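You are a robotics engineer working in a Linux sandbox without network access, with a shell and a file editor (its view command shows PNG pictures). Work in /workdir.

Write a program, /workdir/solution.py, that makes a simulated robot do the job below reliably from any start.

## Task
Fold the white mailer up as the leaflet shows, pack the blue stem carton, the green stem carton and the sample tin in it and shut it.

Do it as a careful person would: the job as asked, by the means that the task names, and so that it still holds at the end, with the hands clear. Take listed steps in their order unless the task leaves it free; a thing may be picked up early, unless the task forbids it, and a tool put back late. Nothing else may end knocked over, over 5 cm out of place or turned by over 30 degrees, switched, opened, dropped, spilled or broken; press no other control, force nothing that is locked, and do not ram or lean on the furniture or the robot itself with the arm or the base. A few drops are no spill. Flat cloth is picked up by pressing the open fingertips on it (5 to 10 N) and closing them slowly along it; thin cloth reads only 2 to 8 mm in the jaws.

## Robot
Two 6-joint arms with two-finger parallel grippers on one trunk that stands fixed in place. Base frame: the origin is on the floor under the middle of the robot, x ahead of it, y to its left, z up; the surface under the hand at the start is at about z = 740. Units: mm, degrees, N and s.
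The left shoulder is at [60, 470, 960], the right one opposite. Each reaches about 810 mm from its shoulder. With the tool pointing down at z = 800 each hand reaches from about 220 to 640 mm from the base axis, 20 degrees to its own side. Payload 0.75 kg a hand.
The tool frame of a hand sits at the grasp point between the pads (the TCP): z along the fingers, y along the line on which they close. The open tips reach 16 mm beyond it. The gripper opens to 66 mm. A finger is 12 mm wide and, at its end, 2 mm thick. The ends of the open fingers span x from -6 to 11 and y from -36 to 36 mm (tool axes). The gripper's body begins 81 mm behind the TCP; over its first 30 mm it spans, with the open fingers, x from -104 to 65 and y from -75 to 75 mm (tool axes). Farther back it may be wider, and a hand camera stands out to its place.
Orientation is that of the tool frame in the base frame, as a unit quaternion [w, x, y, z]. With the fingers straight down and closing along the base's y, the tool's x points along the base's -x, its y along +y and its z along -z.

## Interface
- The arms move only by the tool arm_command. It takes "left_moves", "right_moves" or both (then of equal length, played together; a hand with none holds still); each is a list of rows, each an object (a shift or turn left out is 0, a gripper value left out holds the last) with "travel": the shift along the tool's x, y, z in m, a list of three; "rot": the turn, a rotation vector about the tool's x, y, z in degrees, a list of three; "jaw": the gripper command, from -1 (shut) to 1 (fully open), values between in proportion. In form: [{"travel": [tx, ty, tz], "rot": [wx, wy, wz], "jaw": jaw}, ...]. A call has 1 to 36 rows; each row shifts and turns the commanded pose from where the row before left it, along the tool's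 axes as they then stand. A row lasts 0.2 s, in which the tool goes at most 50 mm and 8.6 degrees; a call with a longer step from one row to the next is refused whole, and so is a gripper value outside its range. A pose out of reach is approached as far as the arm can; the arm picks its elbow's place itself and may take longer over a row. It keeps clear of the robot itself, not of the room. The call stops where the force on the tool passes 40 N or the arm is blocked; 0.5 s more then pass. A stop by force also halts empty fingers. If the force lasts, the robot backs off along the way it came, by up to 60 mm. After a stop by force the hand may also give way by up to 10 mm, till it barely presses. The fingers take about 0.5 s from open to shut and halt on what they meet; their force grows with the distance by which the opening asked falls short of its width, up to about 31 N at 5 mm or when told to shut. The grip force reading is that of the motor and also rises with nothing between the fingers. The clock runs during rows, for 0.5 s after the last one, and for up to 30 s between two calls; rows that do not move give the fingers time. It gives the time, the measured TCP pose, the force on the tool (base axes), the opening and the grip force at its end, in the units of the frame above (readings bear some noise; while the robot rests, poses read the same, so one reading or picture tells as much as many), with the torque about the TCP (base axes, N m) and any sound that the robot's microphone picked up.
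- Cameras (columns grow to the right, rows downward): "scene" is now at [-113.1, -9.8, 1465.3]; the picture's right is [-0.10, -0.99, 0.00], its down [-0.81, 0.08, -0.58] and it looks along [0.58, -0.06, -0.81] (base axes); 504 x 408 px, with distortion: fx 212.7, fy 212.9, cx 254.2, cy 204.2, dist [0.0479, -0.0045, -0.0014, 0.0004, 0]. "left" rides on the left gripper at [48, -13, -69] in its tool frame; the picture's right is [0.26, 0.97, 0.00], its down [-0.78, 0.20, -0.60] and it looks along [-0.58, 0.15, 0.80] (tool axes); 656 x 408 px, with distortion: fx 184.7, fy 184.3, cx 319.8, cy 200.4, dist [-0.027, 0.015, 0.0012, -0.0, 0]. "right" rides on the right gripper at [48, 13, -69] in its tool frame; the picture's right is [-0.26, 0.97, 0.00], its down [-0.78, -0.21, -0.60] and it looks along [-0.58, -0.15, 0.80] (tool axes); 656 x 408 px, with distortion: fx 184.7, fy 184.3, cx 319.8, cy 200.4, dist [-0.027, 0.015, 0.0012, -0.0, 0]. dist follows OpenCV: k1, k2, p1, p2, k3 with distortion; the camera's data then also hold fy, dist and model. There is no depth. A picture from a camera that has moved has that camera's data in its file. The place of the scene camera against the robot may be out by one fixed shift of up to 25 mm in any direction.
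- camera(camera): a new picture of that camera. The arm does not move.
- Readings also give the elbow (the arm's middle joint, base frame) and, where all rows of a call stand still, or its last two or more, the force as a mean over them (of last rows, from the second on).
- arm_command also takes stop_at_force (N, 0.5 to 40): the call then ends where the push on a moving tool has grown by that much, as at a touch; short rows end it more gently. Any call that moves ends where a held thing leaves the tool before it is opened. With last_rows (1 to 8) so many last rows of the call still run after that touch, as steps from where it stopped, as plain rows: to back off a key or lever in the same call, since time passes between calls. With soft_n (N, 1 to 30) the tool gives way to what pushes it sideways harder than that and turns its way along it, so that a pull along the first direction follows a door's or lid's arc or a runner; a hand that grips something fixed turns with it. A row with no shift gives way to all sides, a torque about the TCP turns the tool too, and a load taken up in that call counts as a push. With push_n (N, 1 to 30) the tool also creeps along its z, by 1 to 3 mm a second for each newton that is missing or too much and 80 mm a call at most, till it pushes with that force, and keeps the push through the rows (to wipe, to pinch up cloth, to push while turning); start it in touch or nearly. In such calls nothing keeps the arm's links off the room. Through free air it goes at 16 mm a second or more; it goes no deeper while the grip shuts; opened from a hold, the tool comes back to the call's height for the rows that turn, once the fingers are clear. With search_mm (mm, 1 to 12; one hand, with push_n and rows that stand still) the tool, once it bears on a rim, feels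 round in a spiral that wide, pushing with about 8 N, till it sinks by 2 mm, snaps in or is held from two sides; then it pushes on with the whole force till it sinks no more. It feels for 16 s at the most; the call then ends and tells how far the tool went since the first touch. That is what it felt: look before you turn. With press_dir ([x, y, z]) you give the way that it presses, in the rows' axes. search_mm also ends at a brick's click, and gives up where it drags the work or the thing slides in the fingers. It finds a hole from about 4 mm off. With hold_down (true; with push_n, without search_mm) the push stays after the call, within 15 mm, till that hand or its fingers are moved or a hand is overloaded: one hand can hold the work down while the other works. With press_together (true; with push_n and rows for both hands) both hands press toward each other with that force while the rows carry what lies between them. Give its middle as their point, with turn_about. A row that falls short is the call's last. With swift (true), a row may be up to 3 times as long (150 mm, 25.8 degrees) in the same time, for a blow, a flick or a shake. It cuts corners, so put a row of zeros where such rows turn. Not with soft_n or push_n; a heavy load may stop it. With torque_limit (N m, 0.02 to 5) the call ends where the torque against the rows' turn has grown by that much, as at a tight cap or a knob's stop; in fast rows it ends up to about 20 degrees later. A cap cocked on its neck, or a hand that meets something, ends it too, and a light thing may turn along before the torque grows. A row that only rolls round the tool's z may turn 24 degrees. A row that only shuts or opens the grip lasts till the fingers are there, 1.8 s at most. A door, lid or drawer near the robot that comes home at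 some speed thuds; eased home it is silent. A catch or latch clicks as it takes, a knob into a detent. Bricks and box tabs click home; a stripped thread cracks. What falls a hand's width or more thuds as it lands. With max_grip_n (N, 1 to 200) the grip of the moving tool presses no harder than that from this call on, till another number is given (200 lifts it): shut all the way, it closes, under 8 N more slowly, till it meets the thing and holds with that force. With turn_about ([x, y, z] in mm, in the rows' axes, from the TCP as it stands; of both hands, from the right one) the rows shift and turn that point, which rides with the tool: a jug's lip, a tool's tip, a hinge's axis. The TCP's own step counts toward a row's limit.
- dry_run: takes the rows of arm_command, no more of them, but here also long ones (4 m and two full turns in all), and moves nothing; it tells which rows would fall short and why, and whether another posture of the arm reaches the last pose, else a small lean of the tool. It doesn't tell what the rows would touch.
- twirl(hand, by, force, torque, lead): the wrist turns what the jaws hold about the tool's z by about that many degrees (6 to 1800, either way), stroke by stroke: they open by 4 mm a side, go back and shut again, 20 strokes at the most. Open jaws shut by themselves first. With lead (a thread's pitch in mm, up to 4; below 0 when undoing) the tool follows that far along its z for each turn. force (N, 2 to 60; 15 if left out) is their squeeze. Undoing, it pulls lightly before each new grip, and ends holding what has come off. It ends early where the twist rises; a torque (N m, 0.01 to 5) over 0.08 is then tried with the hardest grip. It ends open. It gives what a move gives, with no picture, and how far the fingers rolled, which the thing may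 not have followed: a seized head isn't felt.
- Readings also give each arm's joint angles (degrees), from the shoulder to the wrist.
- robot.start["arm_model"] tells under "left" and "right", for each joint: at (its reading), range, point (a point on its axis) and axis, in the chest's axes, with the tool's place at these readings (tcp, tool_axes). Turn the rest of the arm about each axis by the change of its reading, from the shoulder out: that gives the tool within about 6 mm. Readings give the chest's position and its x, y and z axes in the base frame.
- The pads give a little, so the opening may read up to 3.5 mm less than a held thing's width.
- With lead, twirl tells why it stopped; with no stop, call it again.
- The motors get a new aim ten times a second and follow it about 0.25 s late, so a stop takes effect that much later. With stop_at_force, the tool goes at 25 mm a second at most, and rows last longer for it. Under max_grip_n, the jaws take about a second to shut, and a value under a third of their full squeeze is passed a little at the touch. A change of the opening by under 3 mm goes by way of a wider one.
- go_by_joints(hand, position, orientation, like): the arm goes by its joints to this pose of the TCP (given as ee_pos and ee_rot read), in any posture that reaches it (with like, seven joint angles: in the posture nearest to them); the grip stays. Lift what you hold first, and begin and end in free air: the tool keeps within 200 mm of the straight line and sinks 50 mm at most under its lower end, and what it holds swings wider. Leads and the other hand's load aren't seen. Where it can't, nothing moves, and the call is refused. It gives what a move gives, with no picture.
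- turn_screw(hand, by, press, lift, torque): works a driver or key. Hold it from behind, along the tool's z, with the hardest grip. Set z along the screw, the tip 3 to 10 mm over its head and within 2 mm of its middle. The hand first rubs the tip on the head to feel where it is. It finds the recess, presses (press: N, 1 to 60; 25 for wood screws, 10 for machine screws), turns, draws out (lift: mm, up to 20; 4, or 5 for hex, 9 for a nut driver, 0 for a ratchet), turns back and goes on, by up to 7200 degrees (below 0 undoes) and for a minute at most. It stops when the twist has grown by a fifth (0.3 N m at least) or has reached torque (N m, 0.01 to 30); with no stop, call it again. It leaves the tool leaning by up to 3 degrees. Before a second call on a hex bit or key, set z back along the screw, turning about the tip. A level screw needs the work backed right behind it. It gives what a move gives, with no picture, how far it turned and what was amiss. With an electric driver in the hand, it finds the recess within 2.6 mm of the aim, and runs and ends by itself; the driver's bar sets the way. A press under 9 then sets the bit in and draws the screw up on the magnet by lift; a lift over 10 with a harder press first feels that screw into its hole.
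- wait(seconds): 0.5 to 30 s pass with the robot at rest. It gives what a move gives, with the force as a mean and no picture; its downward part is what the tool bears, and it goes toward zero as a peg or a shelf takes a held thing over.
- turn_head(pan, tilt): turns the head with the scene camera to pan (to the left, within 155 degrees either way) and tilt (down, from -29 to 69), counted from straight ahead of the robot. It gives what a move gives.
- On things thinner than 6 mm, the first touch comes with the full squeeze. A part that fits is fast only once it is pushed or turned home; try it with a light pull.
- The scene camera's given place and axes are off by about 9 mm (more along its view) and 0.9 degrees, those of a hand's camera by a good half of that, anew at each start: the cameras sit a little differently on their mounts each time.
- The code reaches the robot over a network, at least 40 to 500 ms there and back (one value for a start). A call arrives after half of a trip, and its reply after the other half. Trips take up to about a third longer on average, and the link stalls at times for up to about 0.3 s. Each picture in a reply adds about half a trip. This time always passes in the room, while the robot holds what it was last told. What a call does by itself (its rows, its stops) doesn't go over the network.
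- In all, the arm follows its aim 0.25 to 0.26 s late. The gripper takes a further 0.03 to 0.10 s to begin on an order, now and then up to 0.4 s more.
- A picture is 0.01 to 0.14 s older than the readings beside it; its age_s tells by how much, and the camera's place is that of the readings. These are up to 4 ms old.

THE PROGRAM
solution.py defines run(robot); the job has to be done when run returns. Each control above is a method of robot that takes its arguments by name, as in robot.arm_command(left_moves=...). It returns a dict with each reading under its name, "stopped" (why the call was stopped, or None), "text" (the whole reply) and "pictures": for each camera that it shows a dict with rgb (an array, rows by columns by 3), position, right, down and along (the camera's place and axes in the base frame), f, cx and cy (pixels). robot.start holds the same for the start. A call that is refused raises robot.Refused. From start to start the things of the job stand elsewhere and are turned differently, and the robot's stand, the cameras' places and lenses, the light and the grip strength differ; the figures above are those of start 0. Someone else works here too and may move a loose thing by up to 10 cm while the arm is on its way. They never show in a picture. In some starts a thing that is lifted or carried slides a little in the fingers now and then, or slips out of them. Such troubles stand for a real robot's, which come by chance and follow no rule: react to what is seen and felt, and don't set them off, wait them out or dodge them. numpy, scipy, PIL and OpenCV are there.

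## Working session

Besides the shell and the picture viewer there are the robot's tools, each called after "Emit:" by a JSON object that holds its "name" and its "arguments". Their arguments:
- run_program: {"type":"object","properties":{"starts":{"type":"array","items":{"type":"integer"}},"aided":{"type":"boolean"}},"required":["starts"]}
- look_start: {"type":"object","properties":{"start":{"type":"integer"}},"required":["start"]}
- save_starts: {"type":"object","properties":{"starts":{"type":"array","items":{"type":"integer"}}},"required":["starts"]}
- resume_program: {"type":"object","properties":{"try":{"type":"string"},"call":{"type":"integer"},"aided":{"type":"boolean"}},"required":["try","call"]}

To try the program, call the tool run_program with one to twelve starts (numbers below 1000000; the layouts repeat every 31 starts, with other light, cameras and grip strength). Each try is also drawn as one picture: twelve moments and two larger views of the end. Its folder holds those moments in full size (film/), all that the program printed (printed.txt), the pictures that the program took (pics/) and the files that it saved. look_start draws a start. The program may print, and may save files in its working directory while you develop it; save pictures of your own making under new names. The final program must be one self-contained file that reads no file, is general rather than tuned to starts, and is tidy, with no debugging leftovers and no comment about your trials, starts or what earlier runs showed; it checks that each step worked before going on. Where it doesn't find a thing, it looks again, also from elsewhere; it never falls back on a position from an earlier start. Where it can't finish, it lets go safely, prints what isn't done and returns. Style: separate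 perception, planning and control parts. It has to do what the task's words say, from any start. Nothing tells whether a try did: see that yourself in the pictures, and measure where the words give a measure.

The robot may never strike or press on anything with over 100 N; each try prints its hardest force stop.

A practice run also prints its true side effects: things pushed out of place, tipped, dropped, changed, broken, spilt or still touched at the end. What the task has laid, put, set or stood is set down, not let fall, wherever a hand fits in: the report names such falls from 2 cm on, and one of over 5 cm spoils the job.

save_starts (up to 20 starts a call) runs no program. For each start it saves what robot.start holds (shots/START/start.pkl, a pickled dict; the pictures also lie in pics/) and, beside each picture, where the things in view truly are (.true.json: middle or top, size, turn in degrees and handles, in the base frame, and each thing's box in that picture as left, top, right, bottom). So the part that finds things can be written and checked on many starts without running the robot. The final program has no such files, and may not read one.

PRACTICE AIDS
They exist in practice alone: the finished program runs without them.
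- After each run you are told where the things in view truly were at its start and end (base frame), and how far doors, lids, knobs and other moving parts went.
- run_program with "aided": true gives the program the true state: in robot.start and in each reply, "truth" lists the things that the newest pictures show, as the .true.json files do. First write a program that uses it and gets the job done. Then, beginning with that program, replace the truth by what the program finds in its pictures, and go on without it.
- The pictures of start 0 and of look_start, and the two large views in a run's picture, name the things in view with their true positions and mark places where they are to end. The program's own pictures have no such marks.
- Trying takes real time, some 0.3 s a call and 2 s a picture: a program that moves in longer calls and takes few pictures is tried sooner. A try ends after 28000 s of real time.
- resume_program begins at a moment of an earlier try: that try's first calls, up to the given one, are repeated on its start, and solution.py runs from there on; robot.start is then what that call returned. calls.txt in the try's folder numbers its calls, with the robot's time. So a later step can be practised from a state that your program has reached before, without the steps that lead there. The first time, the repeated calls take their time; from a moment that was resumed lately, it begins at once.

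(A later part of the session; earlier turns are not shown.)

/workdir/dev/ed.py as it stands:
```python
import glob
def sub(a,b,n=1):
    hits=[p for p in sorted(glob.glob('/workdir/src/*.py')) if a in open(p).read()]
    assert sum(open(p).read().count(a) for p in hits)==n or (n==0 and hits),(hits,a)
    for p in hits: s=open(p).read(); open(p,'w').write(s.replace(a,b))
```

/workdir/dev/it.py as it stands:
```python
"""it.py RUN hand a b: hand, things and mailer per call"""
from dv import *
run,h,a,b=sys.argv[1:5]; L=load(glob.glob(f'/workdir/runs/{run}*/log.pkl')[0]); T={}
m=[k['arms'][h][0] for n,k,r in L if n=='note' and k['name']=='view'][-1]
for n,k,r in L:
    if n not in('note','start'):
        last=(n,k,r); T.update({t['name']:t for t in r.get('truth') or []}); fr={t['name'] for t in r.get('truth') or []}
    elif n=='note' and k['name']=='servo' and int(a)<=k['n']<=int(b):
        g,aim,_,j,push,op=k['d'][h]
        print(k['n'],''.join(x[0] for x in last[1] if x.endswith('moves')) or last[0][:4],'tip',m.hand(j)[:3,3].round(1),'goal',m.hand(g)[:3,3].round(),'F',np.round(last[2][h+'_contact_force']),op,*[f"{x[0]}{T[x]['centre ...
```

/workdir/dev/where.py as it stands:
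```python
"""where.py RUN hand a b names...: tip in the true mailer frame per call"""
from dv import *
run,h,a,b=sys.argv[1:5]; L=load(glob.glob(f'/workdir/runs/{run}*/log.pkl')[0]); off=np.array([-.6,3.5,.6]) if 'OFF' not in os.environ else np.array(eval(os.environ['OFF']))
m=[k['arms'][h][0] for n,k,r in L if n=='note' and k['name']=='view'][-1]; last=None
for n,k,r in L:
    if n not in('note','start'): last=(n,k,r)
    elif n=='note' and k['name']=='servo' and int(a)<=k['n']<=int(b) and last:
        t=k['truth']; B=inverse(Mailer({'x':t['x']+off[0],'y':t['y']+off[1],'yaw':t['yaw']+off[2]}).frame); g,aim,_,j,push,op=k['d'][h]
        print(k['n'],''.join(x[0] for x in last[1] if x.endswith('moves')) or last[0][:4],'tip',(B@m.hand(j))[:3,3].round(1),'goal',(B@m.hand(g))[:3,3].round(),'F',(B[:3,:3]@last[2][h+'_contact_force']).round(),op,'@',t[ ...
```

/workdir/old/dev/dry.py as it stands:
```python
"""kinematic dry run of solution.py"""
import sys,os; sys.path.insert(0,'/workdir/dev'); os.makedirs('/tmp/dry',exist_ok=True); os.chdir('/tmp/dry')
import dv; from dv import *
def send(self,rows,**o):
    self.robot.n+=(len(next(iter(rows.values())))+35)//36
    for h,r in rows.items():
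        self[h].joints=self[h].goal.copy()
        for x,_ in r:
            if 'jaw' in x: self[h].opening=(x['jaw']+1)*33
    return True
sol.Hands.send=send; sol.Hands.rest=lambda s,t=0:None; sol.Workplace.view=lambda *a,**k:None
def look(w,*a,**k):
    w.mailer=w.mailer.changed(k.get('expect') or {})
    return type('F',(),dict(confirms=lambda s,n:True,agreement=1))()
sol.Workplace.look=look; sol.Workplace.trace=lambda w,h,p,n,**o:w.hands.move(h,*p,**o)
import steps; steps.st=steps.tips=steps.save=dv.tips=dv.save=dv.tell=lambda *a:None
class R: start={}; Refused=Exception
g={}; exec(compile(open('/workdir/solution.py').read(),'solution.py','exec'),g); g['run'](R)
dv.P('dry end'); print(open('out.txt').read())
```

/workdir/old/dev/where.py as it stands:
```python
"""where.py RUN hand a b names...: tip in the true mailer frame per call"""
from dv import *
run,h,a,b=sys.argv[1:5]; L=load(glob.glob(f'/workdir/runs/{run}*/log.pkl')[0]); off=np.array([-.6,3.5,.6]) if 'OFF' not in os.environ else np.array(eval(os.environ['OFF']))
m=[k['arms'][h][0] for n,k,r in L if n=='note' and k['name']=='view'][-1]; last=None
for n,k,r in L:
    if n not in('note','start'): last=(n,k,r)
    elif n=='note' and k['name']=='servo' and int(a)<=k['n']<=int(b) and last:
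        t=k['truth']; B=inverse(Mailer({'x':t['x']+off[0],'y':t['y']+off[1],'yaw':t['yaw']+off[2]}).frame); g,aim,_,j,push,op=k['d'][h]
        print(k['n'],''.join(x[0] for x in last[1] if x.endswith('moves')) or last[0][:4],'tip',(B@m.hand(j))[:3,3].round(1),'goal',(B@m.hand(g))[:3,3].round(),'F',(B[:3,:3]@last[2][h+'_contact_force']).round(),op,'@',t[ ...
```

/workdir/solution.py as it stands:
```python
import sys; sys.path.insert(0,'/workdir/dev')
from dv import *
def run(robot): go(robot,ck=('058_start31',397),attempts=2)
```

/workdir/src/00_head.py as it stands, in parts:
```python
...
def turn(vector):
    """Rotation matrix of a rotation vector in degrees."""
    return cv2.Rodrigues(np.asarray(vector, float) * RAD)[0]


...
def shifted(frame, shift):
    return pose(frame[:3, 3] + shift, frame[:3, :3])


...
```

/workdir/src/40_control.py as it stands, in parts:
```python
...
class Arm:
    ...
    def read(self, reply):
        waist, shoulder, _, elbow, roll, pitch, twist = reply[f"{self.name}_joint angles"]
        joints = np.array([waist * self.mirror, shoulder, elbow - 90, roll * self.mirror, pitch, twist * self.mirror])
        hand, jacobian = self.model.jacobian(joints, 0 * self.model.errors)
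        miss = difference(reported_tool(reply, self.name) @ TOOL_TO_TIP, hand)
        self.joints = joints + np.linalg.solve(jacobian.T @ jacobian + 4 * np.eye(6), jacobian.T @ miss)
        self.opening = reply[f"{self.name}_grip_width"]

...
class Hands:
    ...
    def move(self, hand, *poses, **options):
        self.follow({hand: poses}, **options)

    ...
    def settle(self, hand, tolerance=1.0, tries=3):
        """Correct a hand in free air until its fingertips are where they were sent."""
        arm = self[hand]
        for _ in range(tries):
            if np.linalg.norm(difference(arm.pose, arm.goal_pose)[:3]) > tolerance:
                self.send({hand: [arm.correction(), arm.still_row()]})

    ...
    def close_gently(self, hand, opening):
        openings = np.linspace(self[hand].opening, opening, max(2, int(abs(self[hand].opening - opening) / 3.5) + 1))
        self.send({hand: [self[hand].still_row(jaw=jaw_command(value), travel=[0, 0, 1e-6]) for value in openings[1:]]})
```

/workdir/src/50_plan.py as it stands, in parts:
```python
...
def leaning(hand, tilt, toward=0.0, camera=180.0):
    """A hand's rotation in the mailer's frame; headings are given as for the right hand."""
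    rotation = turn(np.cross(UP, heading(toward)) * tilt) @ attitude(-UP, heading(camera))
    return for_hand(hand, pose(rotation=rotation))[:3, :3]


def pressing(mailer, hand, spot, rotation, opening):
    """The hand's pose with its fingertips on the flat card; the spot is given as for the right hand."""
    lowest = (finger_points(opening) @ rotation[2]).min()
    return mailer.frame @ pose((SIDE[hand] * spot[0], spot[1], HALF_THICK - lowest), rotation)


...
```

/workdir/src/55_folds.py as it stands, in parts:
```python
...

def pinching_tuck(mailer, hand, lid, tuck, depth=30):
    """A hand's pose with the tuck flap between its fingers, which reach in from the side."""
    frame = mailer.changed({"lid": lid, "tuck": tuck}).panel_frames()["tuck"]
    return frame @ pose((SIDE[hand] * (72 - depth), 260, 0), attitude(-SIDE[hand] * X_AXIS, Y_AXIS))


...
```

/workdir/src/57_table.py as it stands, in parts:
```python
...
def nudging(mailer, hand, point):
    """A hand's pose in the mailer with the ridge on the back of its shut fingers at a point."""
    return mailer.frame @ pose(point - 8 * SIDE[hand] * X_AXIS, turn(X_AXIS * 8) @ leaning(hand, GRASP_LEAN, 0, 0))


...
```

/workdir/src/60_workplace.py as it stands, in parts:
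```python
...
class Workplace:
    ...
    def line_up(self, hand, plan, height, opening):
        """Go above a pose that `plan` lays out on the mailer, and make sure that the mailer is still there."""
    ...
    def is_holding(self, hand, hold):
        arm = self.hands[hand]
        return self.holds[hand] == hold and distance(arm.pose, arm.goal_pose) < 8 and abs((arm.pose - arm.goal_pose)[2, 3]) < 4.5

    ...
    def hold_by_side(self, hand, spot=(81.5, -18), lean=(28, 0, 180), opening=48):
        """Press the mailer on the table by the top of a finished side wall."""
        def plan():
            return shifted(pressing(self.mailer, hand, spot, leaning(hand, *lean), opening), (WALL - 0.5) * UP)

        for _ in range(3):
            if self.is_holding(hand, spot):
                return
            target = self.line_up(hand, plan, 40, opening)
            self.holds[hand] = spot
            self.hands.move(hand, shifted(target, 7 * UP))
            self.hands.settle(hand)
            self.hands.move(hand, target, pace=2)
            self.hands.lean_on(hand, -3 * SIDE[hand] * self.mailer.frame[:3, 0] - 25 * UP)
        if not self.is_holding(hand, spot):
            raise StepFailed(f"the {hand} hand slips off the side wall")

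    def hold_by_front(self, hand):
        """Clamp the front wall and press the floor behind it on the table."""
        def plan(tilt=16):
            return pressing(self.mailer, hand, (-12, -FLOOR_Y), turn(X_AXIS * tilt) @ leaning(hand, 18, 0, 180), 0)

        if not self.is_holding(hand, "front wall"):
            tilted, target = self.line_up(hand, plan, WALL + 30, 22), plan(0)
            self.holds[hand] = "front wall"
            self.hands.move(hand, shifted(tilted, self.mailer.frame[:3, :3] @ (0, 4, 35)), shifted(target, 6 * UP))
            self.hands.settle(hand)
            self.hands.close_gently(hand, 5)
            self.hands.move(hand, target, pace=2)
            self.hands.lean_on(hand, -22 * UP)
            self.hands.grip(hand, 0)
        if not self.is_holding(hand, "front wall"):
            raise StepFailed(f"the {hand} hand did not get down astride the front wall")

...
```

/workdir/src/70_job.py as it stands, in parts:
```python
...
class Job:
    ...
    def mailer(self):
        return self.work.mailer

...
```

Emit:
{"name": "resume_program", "arguments": {"try": "058_start31", "call": 397, "aided": true}}

```text
start 31: the program ran to its end; ended at 1181 s after 126 calls; force stops 2, the hardest at 40 N; side effects: none; picture: runs/060_start31/film.png
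truly, at the start (base frame, mm): white mailer middle [350.0, -94.0, 741.0], turned -97.0 degrees; blue stem carton middle [372.0, 167.0, 749.0], turned -6.0 degrees; white mailer inside top [354.0, -94.0, 743.0], turned -97.0 degrees; green stem carton middle [378.0, -355.0, 749.0], turned 40.0 degrees; sample tin middle [520.0, -342.0, 748.0], turned -61.0 degrees; white mailer right inner wall middle [327.0, -281.0, 741.0], turned to 0.0 degrees (shut 90.0, open 0.0); white mailer left outer wall middle [364.0, 25.0, 741.0], turned to -0.0 degrees (shut 90.0, open 0.0); white mailer right wall top middle [331.0, -247.0, 741.0], turned to 0.0 degrees (shut 90.0, open 0.0); white mailer left wall top middle [369.0, 60.0, 741.0], turned to 0.0 degrees (shut 90.0, open 0.0); white mailer left front ear middle [279.0, 24.0, 741.0], turned to -0.0 degrees (shut 90.0, open 0.0); white mailer right back ear middle [420.0, -212.0, 741.0], turned to 0.0 degrees (shut 90.0, open 0.0); white mailer right outer wall middle [335.0, -213.0, 741.0], turned to -0.0 degrees (shut 90.0, open 0.0); white mailer left back ear middle [446.0, 4.0, 741.0], turned to 0.0 degrees (shut 90.0, open 0.0); white mailer left inner wall middle [373.0, 94.0, 741.0], turned to 0.0 degrees (shut 90.0, open 0.0); white mailer front wall middle [265.0, -83.0, 741.0], turned to 0.0 degrees (shut 90.0, open 0.0); white mailer back wall middle [435.0, -104.0, 741.0], turned to -0.0 degrees (shut 90.0, open 0.0)
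truly, at the end (base frame, mm): white mailer middle [420.0, 23.0, 741.0], turned -90.0 degrees; blue stem carton middle [454.0, 22.0, 752.0], turned -91.0 degrees; white mailer inside top [424.0, 23.0, 743.0], turned -90.0 degrees; green stem carton middle [407.0, 21.0, 752.0], turned -90.0 degrees; sample tin middle [426.0, 19.0, 769.0], turned 13.0 degrees; white mailer left wall top middle [420.0, 108.0, 805.0], turned to 80.4 degrees (shut 90.0, open 0.0); white mailer right wall top middle [419.0, -62.0, 805.0], turned to 83.6 degrees (shut 90.0, open 0.0); white mailer left lid wing middle [520.0, 122.0, 840.0], turned to 0.2 degrees (shut 90.0, open 0.0); white mailer right lid wing middle [520.0, -78.0, 838.0], turned to -6.7 degrees (shut 90.0, open 0.0); white mailer left outer wall middle [420.0, 111.0, 773.0], turned to 89.6 degrees (shut 90.0, open 0.0); white mailer left inner wall middle [420.0, 104.0, 775.0], turned to 98.9 degrees (shut 90.0, open 0.0); white mailer right outer wall middle [419.0, -66.0, 773.0], turned to 89.5 degrees (shut 90.0, open 0.0); white mailer left front ear middle [386.0, 108.0, 774.0], turned to 89.4 degrees (shut 90.0, open 0.0); white mailer left back ear middle [454.0, 108.0, 774.0], turned to 89.4 degrees (shut 90.0, open 0.0); white mailer right inner wall middle [419.0, -59.0, 774.0], turned to 95.7 degrees (shut 90.0, open 0.0); white mailer right back ear middle [453.0, -63.0, 774.0], turned to 89.4 degrees (shut 90.0, open 0.0)
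truly, parts that move: white mailer right inner wall turns from 90 (shut) to 0 (open) degrees: 0 at the start, 0 to 95.7 on the way, 95.7 at the end; white mailer left outer wall turns from 90 (shut) to 0 (open) degrees: -0 at the start, -0 to 89.6 on the way, 89.6 at the end; white mailer right wall top turns from 90 (shut) to 0 (open) degrees: 0 at the start, 0 to 83.6 on the way, 83.6 at the end; white mailer left wall top turns from 90 (shut) to 0 (open) degrees: 0 at the start, 0 to 80.4 on the way, 80.4 at the end; white mailer left front ear turns from 90 (shut) to 0 (open) degrees: -0 at the start, -0 to 89.4 on the way, 89.4 at the end; white mailer right back ear turns from 90 (shut) to 0 (open) degrees: 0 at the start, 0 to 89.8 on the way, 89.4 at the end; white mailer right outer wall turns from 90 (shut) to 0 (open) degrees: -0 at the start, -0 to 90.3 on the way, 89.5 at the end; white mailer left back ear turns from 90 (shut) to 0 (open) degrees: 0 at the start, 0 to 89.4 on the way, 89.4 at the end
```

```bash
cd /workdir && ./o | cut -c1-220
```

```text
== /workdir/runs/060_start31
# 397 pack the blue stem carton t956 real0
402 spot b 562,171,0 true 558,170,1 z749
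407 look 0.93 @393,-8,-87.4 err 4,-0,1 Rwing -2(TRUE -7)
411 look 0.96 @393,-8,-87.5 err 4,-0,1
419 spot b 392,-9,-88 true 389,-9,-88 z752
421 look 0.86 @392,-8,-87.1 err 3,0,1 lid -46(TRUE -42)
# 421 push the blue stem carton to the back t1001 real50
429 look 0.88 @398,-7,-86.4 err 3,0,-0 lid -45(TRUE -41)
430 spot b 429,-6,-82 true 426,-7,-81 z752
# 430 pack the green stem carton t1013 real65
433 spot g 381,-380,40 true 378,-381,40 z749
439 look 0.95 @398,-7,-86.0 err 3,-0,-0 Rwing -2(TRUE -7)
444 look 0.98 @398,-7,-86.1 err 3,0,-0 lid -44(TRUE -41)
453 spot g 389,-10,-87 true 387,-11,-87 z752
455 look 0.82 @401,-7,-86.9 err 3,0,0 lid -44(TRUE -40)
# 455 pack the sample tin t1057 real112
457 spot s 523,-341,0 true 520,-342,-61 z748
465 look 0.92 @401,-8,-86.8 err 3,-1,0 lid -44(TRUE -40) Rwing -2(TRUE -7)
469 look 0.91 @402,-7,-86.7 err 4,-0,0 lid -44(TRUE -40)
478 spot s 408,-9,0 true 405,-10,16 z769
480 look 0.87 @401,-7,-86.9 err 3,0,0 lid -41
# 480 crease the tuck flap t1098 real155
483 look 0.75 @401,-7,-87.0 err 3,-0,0
STOP 484 stopped in row 9 (right hand): the force on the tool passed its limit at 40 N (the readings are
Trouble while trying to crease the tuck flap: a hand met more force than it may
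  at ['do:56', 'crease_tuck:332', 'hold_by_front:204', 'move:208', 'follow:205', 'play:183', 'send:135']
495 look 0.93 @411,6,-87.9 err 2,-2,1 Rwing -2(TRUE -7)
500 look 0.81 @412,8,-88.7 err 3,0,0 Rwing -3(TRUE -7)
# 500 crease the tuck flap t1137 real193
503 look 0.73 @412,9,-88.6 err 3,1,0
STOP 504 stopped in row 9 (right hand): the force on the tool passed its limit at 40 N (the readings are
Trouble while trying to crease the tuck flap: a hand met more force than it may
  at ['do:56', 'crease_tuck:332', 'hold_by_front:204', 'move:208', 'follow:205', 'play:183', 'send:135']
518 look 0.87 @422,21,-89.8 err 2,-2,0 Rwing -3(TRUE -7)
523 look 0.84 @422,23,-90.3 err 2,0,-0
# 523 EXC StepFailed('2 attempts were not enough') ['dv.py:75', '70_job.py:61']
21:51:08
```

```bash
cd /workdir/dev; python3 it.py 060 right 480 488 wgs; OFF=3,0,0 python3 where.py 060 right 481 486 front; CHECK=hold_by_front,crease_tuck python3 dry.py 0 | grep -A14 'crease the tuck' | cut -c1-200; ls ../runs/060_start31/film; cat ../old/steps.py | sed -n '/def crease_tuck/,/def shut/p' | head -70
```

```text
481 r tip [346.9   2.  838.6] goal [347.   2. 838.] F [ 8. 13. -4.] 21.9 w[398, -7, 741] -87/0 g[387, -11, 752] -87/0 s[405, -10, 769] 16/0
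484 r tip [361.3  18.5 805.6] goal [346.   2. 751.] F [6. 8. 3.] 22.2 w[409, 8, 741] -89/0 g[397, 5, 752] -88/0 s[416, 5, 769] 15/0
485 go_b tip [361.3  18.5 805.6] goal [361.  18. 806.] F [6. 9. 2.] 21.9 w[409, 8, 741] -89/0 g[397, 6, 752] -88/0 s[416, 5, 769] 15/0
486 go_b tip [360.8  17.7 805.3] goal [361.  18. 806.] F [-4. -4. -2.] 21.9 w[409, 8, 741] -89/0 g[397, 6, 752] -88/0 s[416, 5, 769] 15/0
487 r tip [361.1  17.8 805.7] goal [361.  18. 806.] F [-5. -5. -1.] 21.9 w[409, 8, 741] -89/0 g[397, 6, 752] -88/0 s[416, 5, 769] 15/0
488 r tip [362.   18.9 806.5] goal [361.  18. 806.] F [3. 5. 0.] 23.7 w[409, 8, 741] -89/0 g[397, 6, 752] -88/0 s[416, 5, 769] 15/0
481 r tip [-11.9 -53.6  97.1] goal [-12. -54.  96.] F [-12.   8.  -4.] 21.9 @ 398.0 -7.0 -87.0 0 82.9
484 r tip [-11.4 -50.5  64.1] goal [  5. -66.   9.] F [-8.  6.  3.] 22.2 @ 409.0 8.0 -89.0 0 82.9
485 go_b tip [-11.4 -50.5  64.1] goal [-11. -50.  64.] F [-9.  6.  2.] 21.9 @ 409.0 8.0 -89.0 0 82.9
486 go_b tip [-10.5 -51.   63.8] goal [-11. -50.  64.] F [ 4. -4. -2.] 21.9 @ 409.0 8.0 -89.0 0 83.0
# 373 crease the tuck flap t0 real12
      ('hold_by_front', 206) r.f--front 1; r.f+-front -0; r.r--front 2; r.r+-front -0
      ('hold_by_front', 207) r.f--floor 1; r.f--front 1; r.f+-floor -0; r.f+-front -0; r.r--front 2; r.r+-front -0
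      ('hold_by_front', 208) r.f--floor 1; r.f--front 1; r.f+-floor -0; r.f+-front -0; r.r--front 2; r.r+-front -0
      ('hold_by_front', 209) r.f--floor 0; r.f--front -1; r.f+-floor 0; r.f+-front -3; r.r--front -1; r.r+-front -3
      ('crease_tuck', 337) l.f--tuck -1; l.f+-tuck -2
      ('crease_tuck', 339) l.f--r.cam 20
# 394 fold the left wing in t0 real14
# 406 fold the right wing in t0 real15
      ('hold_by_front', 206) l.f--front -0; l.f+-front 1; l.r--front -0; l.r+-front 2
      ('hold_by_front', 207) l.f--floor 0; l.f--front -0; l.f+-floor 1; l.f+-front 1; l.r--front -0; l.r+-front 2
      ('hold_by_front', 208) l.f--floor 0; l.f--front -0; l.f+-floor 1; l.f+-front 1; l.r--front -0; l.r+-front 2
      ('hold_by_front', 209) l.f--floor 0; l.f--front -3; l.f+-floor 0; l.f+-front -1; l.r--front -3; l.r+-front -1
# 431 shut the lid t0 real16
# 476 ALL DONE t0 real18
00_955s.png
01_978s.png
02_990s.png
03_1014s.png
04_1046s.png
05_1058s.png
06_1087s.png
07_1098s.png
08_1126s.png
09_1141s.png
10_1169s.png
11_1181s.pngcat: ../old/steps.py: No such file or directory
```

```bash
cd /workdir/dev && python3 - <<'E'
from ed import sub
sub('point - 8 * SIDE','point - 4 * SIDE')
s=open('../src/60_workplace.py').read()
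a=s.index('        def plan(tilt=16):'); b=s.index('            self.hands.settle(hand)\n            self.hands.close_gently(hand, 5)')
s=s[:a]+'''        if not self.is_holding(hand, "front wall"):
            self.line_up(hand, lambda: astride_front(self.mailer, hand, WALL), 25, 34)
            above, halfway, target = (astride_front(self.mailer, hand, height) for height in (WALL + 8, 38, 0))
            self.holds[hand] = "front wall"
            self.hands.move(hand, above)
            self.hands.settle(hand, 2, 1)
            self.hands.move(hand, halfway, shifted(target, 6 * UP), pace=8, opening=[30, 20])
'''+s[b:]
open('../src/60_workplace.py','w').write(s)
sub('''def pinching_tuck''','''def astride_front(mailer, hand, height):
    """A hand's pose with its fingertips on both sides of the front wall; higher up it leans away from the lid."""
    rotation = turn(X_AXIS * min(16, 0.45 * height)) @ leaning(hand, 18, 0, 180)
    y = -FLOOR_Y - height * np.cos(mailer["front"] * RAD) + min(3, height / 10)
    return shifted(pressing(mailer, hand, (-12, y), rotation, 0), height * UP)


def pinching_tuck''')
E
CHECK=hold_by_front python3 dry.py 0 | grep -A14 'crease the tuck' | cut -c1-200; sed -i "s/ck=(.*),att/ck=('060_start31',480),att/" ../solution.py
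```

```text
# 373 crease the tuck flap t0 real15
      ('hold_by_front', 206) r.f--front 1; r.f+-front -0; r.r--front 2; r.r+-front -0
      ('hold_by_front', 207) r.f--floor 1; r.f--front 1; r.f+-floor -0; r.f+-front -0; r.r--front 2; r.r+-front -0
      ('hold_by_front', 208) r.f--floor 1; r.f--front 1; r.f+-floor -0; r.f+-front -0; r.r--front 2; r.r+-front -0
      ('hold_by_front', 209) r.f--floor 0; r.f--front -1; r.f+-floor 0; r.f+-front -3; r.r--front -1; r.r+-front -3
# 395 fold the left wing in t0 real17
# 407 fold the right wing in t0 real18
      ('hold_by_front', 202) l.rail-tuck -4
      ('hold_by_front', 206) l.f--front -0; l.f+-front 1; l.r--front -0; l.r+-front 2
      ('hold_by_front', 207) l.f--floor 0; l.f--front -0; l.f+-floor 1; l.f+-front 1; l.r--front -0; l.r+-front 2
      ('hold_by_front', 208) l.f--floor 0; l.f--front -0; l.f+-floor 1; l.f+-front 1; l.r--front -0; l.r+-front 2
      ('hold_by_front', 209) l.f--floor 0; l.f--front -3; l.f+-floor 0; l.f+-front -1; l.r--front -3; l.r+-front -1
# 433 shut the lid t0 real20
# 478 ALL DONE t0 real22
```

Emit:
{"name": "resume_program", "arguments": {"try": "060_start31", "call": 480, "aided": true}}

```text
start 31: the program ran to its end; ended at 1459 s after 144 calls; force stops 0; side effects: stem mailer left roll is still touched; stem mailer left dust is still touched; picture: runs/061_start31/film.png
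truly, at the start (base frame, mm): white mailer middle [350.0, -94.0, 741.0], turned -97.0 degrees; blue stem carton middle [372.0, 167.0, 749.0], turned -6.0 degrees; white mailer inside top [354.0, -94.0, 743.0], turned -97.0 degrees; green stem carton middle [378.0, -355.0, 749.0], turned 40.0 degrees; sample tin middle [520.0, -342.0, 748.0], turned -61.0 degrees; white mailer right inner wall middle [327.0, -281.0, 741.0], turned to 0.0 degrees (shut 90.0, open 0.0); white mailer left outer wall middle [364.0, 25.0, 741.0], turned to -0.0 degrees (shut 90.0, open 0.0); white mailer right wall top middle [331.0, -247.0, 741.0], turned to 0.0 degrees (shut 90.0, open 0.0); white mailer left wall top middle [369.0, 60.0, 741.0], turned to 0.0 degrees (shut 90.0, open 0.0); white mailer left front ear middle [279.0, 24.0, 741.0], turned to -0.0 degrees (shut 90.0, open 0.0); white mailer right back ear middle [420.0, -212.0, 741.0], turned to 0.0 degrees (shut 90.0, open 0.0); white mailer right outer wall middle [335.0, -213.0, 741.0], turned to -0.0 degrees (shut 90.0, open 0.0); white mailer left back ear middle [446.0, 4.0, 741.0], turned to 0.0 degrees (shut 90.0, open 0.0); white mailer left inner wall middle [373.0, 94.0, 741.0], turned to 0.0 degrees (shut 90.0, open 0.0); white mailer front wall middle [265.0, -83.0, 741.0], turned to 0.0 degrees (shut 90.0, open 0.0); white mailer back wall middle [435.0, -104.0, 741.0], turned to -0.0 degrees (shut 90.0, open 0.0)
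truly, at the end (base frame, mm): white mailer middle [322.0, 43.0, 741.0], turned -148.0 degrees; blue stem carton middle [340.0, 13.0, 752.0], turned -149.0 degrees; white mailer inside top [324.0, 40.0, 743.0], turned -148.0 degrees; green stem carton middle [313.0, 52.0, 752.0], turned -148.0 degrees; sample tin middle [323.0, 36.0, 769.0], turned -45.0 degrees; white mailer left wall top middle [394.0, 88.0, 804.0], turned to 94.8 degrees (shut 90.0, open 0.0); white mailer left lid wing middle [398.0, 61.0, 855.0], turned to 97.5 degrees (shut 90.0, open 0.0); white mailer left outer wall middle [397.0, 90.0, 773.0], turned to 89.8 degrees (shut 90.0, open 0.0); white mailer left inner wall middle [391.0, 86.0, 773.0], turned to 85.0 degrees (shut 90.0, open 0.0); white mailer left front ear middle [378.0, 114.0, 772.0], turned to 89.5 degrees (shut 90.0, open 0.0); white mailer lid middle [348.0, 2.0, 857.0], turned to 3.9 degrees (shut 90.0, open 0.0); white mailer front wall middle [294.0, 89.0, 773.0], turned to 89.9 degrees (shut 90.0, open 0.0); white mailer back wall middle [351.0, -2.0, 773.0], turned to 91.2 degrees (shut 90.0, open 0.0); white mailer right lid wing middle [270.0, -19.0, 855.0], turned to 90.0 degrees (shut 90.0, open 0.0); white mailer right wall top middle [250.0, -2.0, 805.0], turned to 83.8 degrees (shut 90.0, open 0.0); white mailer right outer wall middle [247.0, -4.0, 773.0], turned to 89.6 degrees (shut 90.0, open 0.0)
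truly, parts that move: white mailer right inner wall turns from 90 (shut) to 0 (open) degrees: 0 at the start, 0 to 95.7 on the way, 95.6 at the end; white mailer left outer wall turns from 90 (shut) to 0 (open) degrees: -0 at the start, -0 to 90.1 on the way, 89.8 at the end; white mailer right wall top turns from 90 (shut) to 0 (open) degrees: 0 at the start, 0 to 83.8 on the way, 83.8 at the end; white mailer left wall top turns from 90 (shut) to 0 (open) degrees: 0 at the start, 0 to 94.9 on the way, 94.8 at the end; white mailer left front ear turns from 90 (shut) to 0 (open) degrees: -0 at the start, -0 to 89.7 on the way, 89.5 at the end; white mailer right back ear turns from 90 (shut) to 0 (open) degrees: 0 at the start, 0 to 89.8 on the way, 89.5 at the end; white mailer right outer wall turns from 90 (shut) to 0 (open) degrees: -0 at the start, -0 to 90.3 on the way, 89.6 at the end; white mailer left back ear turns from 90 (shut) to 0 (open) degrees: 0 at the start, 0 to 89.5 on the way, 89.5 at the end
```

```bash
cd /workdir && ./o | cut -c1-220
```

```text
== /workdir/runs/061_start31
# 480 crease the tuck flap t1098 real0
484 look 0.75 @401,-7,-87.1 err 3,-0,-0
510 look 0.62 @405,-10,-87.4 err 8,0,-0 front 83?(TRUE 89) lid -2 tuck 85 Lwing -1(TRUE -11)
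# 510 fold the left wing in t1177 real104
513 look 0.79 @400,-10,-86.7 err 3,-0,0 front 83?(TRUE 89) tuck 81 Lwing -13
523 look 0.81 @400,-11,-86.6 err 3,0,0 front 83?(TRUE 89) lid -7 Lwing 84
# 523 fold the left wing in t1215 real163
526 look 0.84 @400,-11,-86.7 err 3,0,0 front 87 Lwing 84?
535 look 0.79 @399,-11,-86.8 err 2,-0,0 lid -7 Lwing 88?
539 look 0.84 @400,-11,-86.7 err 3,0,0 lid -7 Lwing 88?
# 539 fold the right wing in t1246 real213
  !! route short right 7 4
547 look 0.76 @401,-7,-87.1 err 3,2,1 Ltop 84(TRUE 80) Rwing -4
550 look 0.77 @401,-7,-87.4 err 3,2,1
567 look 0.76 @399,-4,-87.5 err 2,2,1 lid -10 Rwing 78(TRUE 83)
# 567 fold the right wing in t1310 real305
570 look 0.78 @400,-4,-87.3 err 3,2,1 back 89(TRUE 86) Rwing 78?
579 look 0.74 @400,-2,-88.1 err 3,3,-0 back 89(TRUE 86) lid -9 Rwing 88?
583 look 0.79 @399,-3,-87.4 err 2,2,1 back 90(TRUE 86) lid -11 Rwing 88?
# 583 shut the lid t1342 real365
591 look 0.79 @402,-7,-86.9 err 3,0,0 back 90?(TRUE 86) lid -11?(TRUE -5)
608 look 0.74 @355,7,-115.8 err 3,1,0 lid 5 tuck 78?(TRUE -3) Ltop 83(TRUE 95) Linner 98?(TRUE 85)
# 608 shut the lid t1402 real447
619 look 0.69 @325,44,-147.7 err 3,1,0 lid 46?(TRUE 4) tuck 78?(TRUE -17) Lwing 89?(TRUE 98) Ltop 83?(TRUE 95) Linner 98(TRUE 85)
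624 look 0.72 @328,43,-147.7 err 6,0,0 lid 5 Lwing 89?(TRUE 98) Ltop 83?(TRUE 95) Linner 98?(TRUE 85)
# 624 EXC StepFailed('2 attempts were not enough') ['dv.py:75', '70_job.py:61']
22:13:11
```

```bash
cd /workdir/dev; OFF=3,0,0 python3 where.py 061 left 590 600 'left top' | cut -c1-130; OFF=3,0,0 python3 where.py 061 right 596 606 back lid tuck 'right wing' 'left wing'| cut -c1-150;echo;  OFF=3,0,0 python3 where.py 061 left 494 508 back lid tuck 'left wing'| cut -c1-150; echo; OFF=3,0,0 python3 where.py 061 left 514 521 back lid tuck 'left wing'| cut -c1-150;  OFF=3,0,0 python3 where.py 061 left 529 532 back lid tuck 'left wing'| cut -c1-150
```

```text
592 l tip [-86.   -0.4  71.6] goal [-84.  -1.  72.] F [-2.  0.  6.] 0.0 @ 399.0 -7.0 -87.0 0 80.6
593 l tip [-85.4  -1.1  70.1] goal [-84.  -1.  72.] F [-5. -2.  5.] 0.0 @ 399.0 -7.0 -87.0 0 80.6
594 l tip [-84.   -1.6  70.4] goal [-84.  -1.  72.] F [ 5.  7. -6.] 0.0 @ 399.0 -7.0 -87.0 0 80.6
595 l tip [-83.8  -0.5  73.4] goal [-84.  -1.  72.] F [ 6.  6. -7.] 0.0 @ 399.0 -7.0 -87.0 0 80.6
596 l tip [-83.6  -1.   66.5] goal [-85.  -1.  65.] F [ 1. -1.  4.] 0.0 @ 399.0 -7.0 -87.0 0 80.6
597 l tip [-86.3  -0.8  65.9] goal [-85.  -1.  65.] F [10. 10. 17.] 0.0 @ 399.0 -7.0 -87.0 2 84.6
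598 r tip [-86.3   0.3  65.2] goal [-83.   1.  65.] F [ 6.  6. 18.] 0.0 @ 397.0 -6.0 -87.0 2 91.5
599 r tip [-85.5  -0.1  65.2] goal [-82.   1.  65.] F [ 6.  6. 17.] 0.0 @ 397.0 -5.0 -87.0 2 92.4
600 r tip [-82.9  -0.1  64.7] goal [-82.   6.  65.] F [ 1. -0. 19.] 0.0 @ 371.0 -2.0 -102.0 0 94.6
596 l tip [184.7  -5.8 113.1] goal [185.  -5. 110.] F [-1.  4. -4.] 66.0 @ 399.0 -7.0 -87.0 0 85.8 -5.0 78.5 90.2 90.8
597 l tip [184.7  -5.8 113.2] goal [185.  -5. 110.] F [-1.  4. -3.] 66.0 @ 399.0 -7.0 -87.0 2 85.8 -5.0 78.5 90.2 90.8
598 r tip [ 82.5 111.  176.7] goal [ 81. 111. 180.] F [-2.  2.  3.] 0.0 @ 397.0 -6.0 -87.0 2 85.8 -4.9 78.5 90.2 90.8
599 r tip [ 29.2  92.2 146.9] goal [ 27.  92. 149.] F [ 4. -6.  5.] 0.0 @ 397.0 -5.0 -87.0 2 85.8 -4.9 78.4 90.2 90.8
600 r tip [ 30.1  38.8 136.8] goal [33.  0. 86.] F [-11.  16.   0.] 0.0 @ 371.0 -2.0 -102.0 0 87.5 20.5 -22.4 90.1 90.8
601 r tip [ 25.2  47.5 112.5] goal [31. 26. 86.] F [-1. 14. 30.] 0.0 @ 354.0 5.0 -115.0 0 90.1 15.2 -23.4 90.1 90.8
602 wait tip [ 25.9  47.7 112.3] goal [32. 26. 86.] F [-2. 13. 27.] 0.0 @ 354.0 6.0 -115.0 0 90.1 15.4 -23.7 90.1 90.8
603 r tip [ 13.2  65.7 140. ] goal [ 11.  65. 143.] F [12. -7.  1.] 0.0 @ 352.0 6.0 -116.0 0 91.2 4.9 -2.8 90.1 90.8
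604 r tip [ 50.4 101.5 203. ] goal [ 49. 101. 204.] F [-2.  1. -5.] 0.0 @ 352.0 6.0 -116.0 0 91.2 4.9 -2.8 90.1 90.8
605 r tip [ 50.3 102.1 206. ] goal [ 49. 101. 204.] F [-1. -1. -6.] 66.0 @ 352.0 6.0 -116.0 0 91.2 4.9 -2.8 90.1 90.8

494 r tip [-412.7  -51.1  241.3] goal [-412.  -49.  238.] F [1. 1. 0.] 65.7 @ 398.0 -9.0 -87.0 0 83.4 -40.0 1.1 0.2
495 l tip [-101.9  165.9  160.4] goal [-104.  164.  161.] F [ -8. -13.   5.] 49.5 @ 398.0 -9.0 -87.0 0 83.4 -40.0 1.1 0.2
496 l tip [-42.3 165.4 159. ] goal [-44. 164. 161.] F [ -9. -16.   6.] 49.5 @ 398.0 -9.0 -87.0 0 83.4 -39.5 1.1 0.2
497 l tip [-42.3 165.9 160.4] goal [-44. 164. 161.] F [ 7. 12. -9.] 49.5 @ 398.0 -9.0 -87.0 0 83.4 -39.5 1.1 0.2
498 l tip [-43.8 164.7 162.7] goal [-44. 164. 161.] F [ 11.  18. -10.] 49.5 @ 398.0 -9.0 -87.0 0 83.4 -39.5 1.1 0.2
499 l tip [-43.7 164.3 163.7] goal [-44. 164. 161.] F [4. 5. 1.] 49.5 @ 398.0 -9.0 -87.0 0 83.4 -39.5 1.1 0.2
500 l tip [-43.9 164.2 163.2] goal [-44. 164. 161.] F [ 0. -4.  3.] 1.8 @ 398.0 -9.0 -87.0 0 83.4 -39.5 -0.1 0.2
501 l tip [-43.7  58.5 206.6] goal [-44.  20. 135.] F [ 5. 12. -9.] 1.8 @ 398.0 -9.0 -87.0 0 83.4 4.5 9.4 0.2
502 l tip [-44.3  27.2 162.4] goal [-45.  20. 135.] F [-10. -11.   8.] 1.8 @ 398.0 -10.0 -87.0 0 83.4 2.9 100.9 0.2
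503 l tip [-43.9  21.  134.9] goal [-45.  20. 135.] F [  9.  10. -12.] 1.8 @ 398.0 -10.0 -87.0 0 83.4 15.0 134.7 -24.6
504 wait tip [-44.   20.8 134.9] goal [-45.  21. 135.] F [  7.   7. -10.] 1.8 @ 397.0 -10.0 -87.0 0 83.4 15.1 134.4 -24.3
505 l tip [-43.6  31.4 176.8] goal [-45.  33. 177.] F [  6.   8. -10.] 1.8 @ 397.0 -10.0 -87.0 0 83.4 1.7 80.3 -11.1
506 l tip [-44.8  32.7 180.2] goal [-45.  33. 177.] F [ 3.  2. -6.] 35.7 @ 397.0 -10.0 -87.0 0 83.4 1.6 78.8 -11.1
507 l tip [-122.6   33.2  177.8] goal [-125.   33.  177.] F [ 6. 10. -9.] 35.7 @ 397.0 -10.0 -87.0 0 83.4 1.6 78.8 -11.1
508 l tip [-123.7   33.6  178.5] goal [-125.   33.  177.] F [ 6.  8. -8.] 65.7 @ 397.0 -10.0 -87.0 0 83.4 1.6 78.8 -11.1

514 l tip [-155.9  116.2  138.9] goal [-155.  117.  140.] F [1. 4. 4.] 0.0 @ 397.0 -10.0 -87.0 0 83.4 1.6 78.8 -11.1
515 l tip [-108.3   92.3  102.5] goal [-107.   92.  102.] F [1. 4. 5.] 0.0 @ 397.0 -10.0 -87.0 0 83.4 1.6 78.8 -11.1
516 l tip [-66.4  29.8 114.8] goal [-48.  41. 111.] F [-10.  -8.   5.] 0.0 @ 397.0 -11.0 -87.0 0 83.4 0.4 78.8 119.2
517 l tip [-47.6  44.8 113.8] goal [-48.  41. 111.] F [ -9. -10.   4.] 0.0 @ 397.0 -11.0 -87.0 0 83.4 -12.2 78.7 142.9
518 wait tip [-46.9  45.6 113.9] goal [-48.  41. 111.] F [-7. -8.  5.] 0.0 @ 397.0 -11.0 -87.0 0 83.4 -12.3 78.7 144.1
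519 l tip [-102.2   26.8  106.2] goal [-102.   25.  106.] F [ -6. -13.   4.] 0.0 @ 397.0 -11.0 -87.0 0 85.7 -12.3 78.7 83.5
520 l tip [-164.9   43.8  151.8] goal [-165.   43.  152.] F [ 6. 13. -6.] 0.0 @ 397.0 -11.0 -87.0 0 85.7 -12.3 78.7 83.5
521 l tip [-165.2   43.4  152.8] goal [-165.   43.  152.] F [-1. -6. -0.] 66.0 @ 397.0 -11.0 -87.0 0 85.7 -12.3 78.7 83.5
529 l tip [-44.9  50.9 112.3] goal [-44.  46. 111.] F [-9. -9.  5.] 0.0 @ 397.0 -11.0 -87.0 0 85.7 -11.1 78.7 152.8
530 wait tip [-44.1  51.6 112.4] goal [-44.  46. 111.] F [-7. -7.  6.] 0.0 @ 397.0 -11.0 -87.0 0 85.7 -11.1 78.7 154.0
531 l tip [-102.1   32.7  111.2] goal [-102.   32.  111.] F [ -5. -12.   4.] 0.0 @ 397.0 -11.0 -87.0 0 85.6 -11.1 78.7 91.0
532 l tip [-165.5   50.6  156.3] goal [-165.   49.  157.] F [ 6. 13. -6.] 0.0 @ 397.0 -11.0 -87.0 0 85.6 -11.1 78.7 91.0
```

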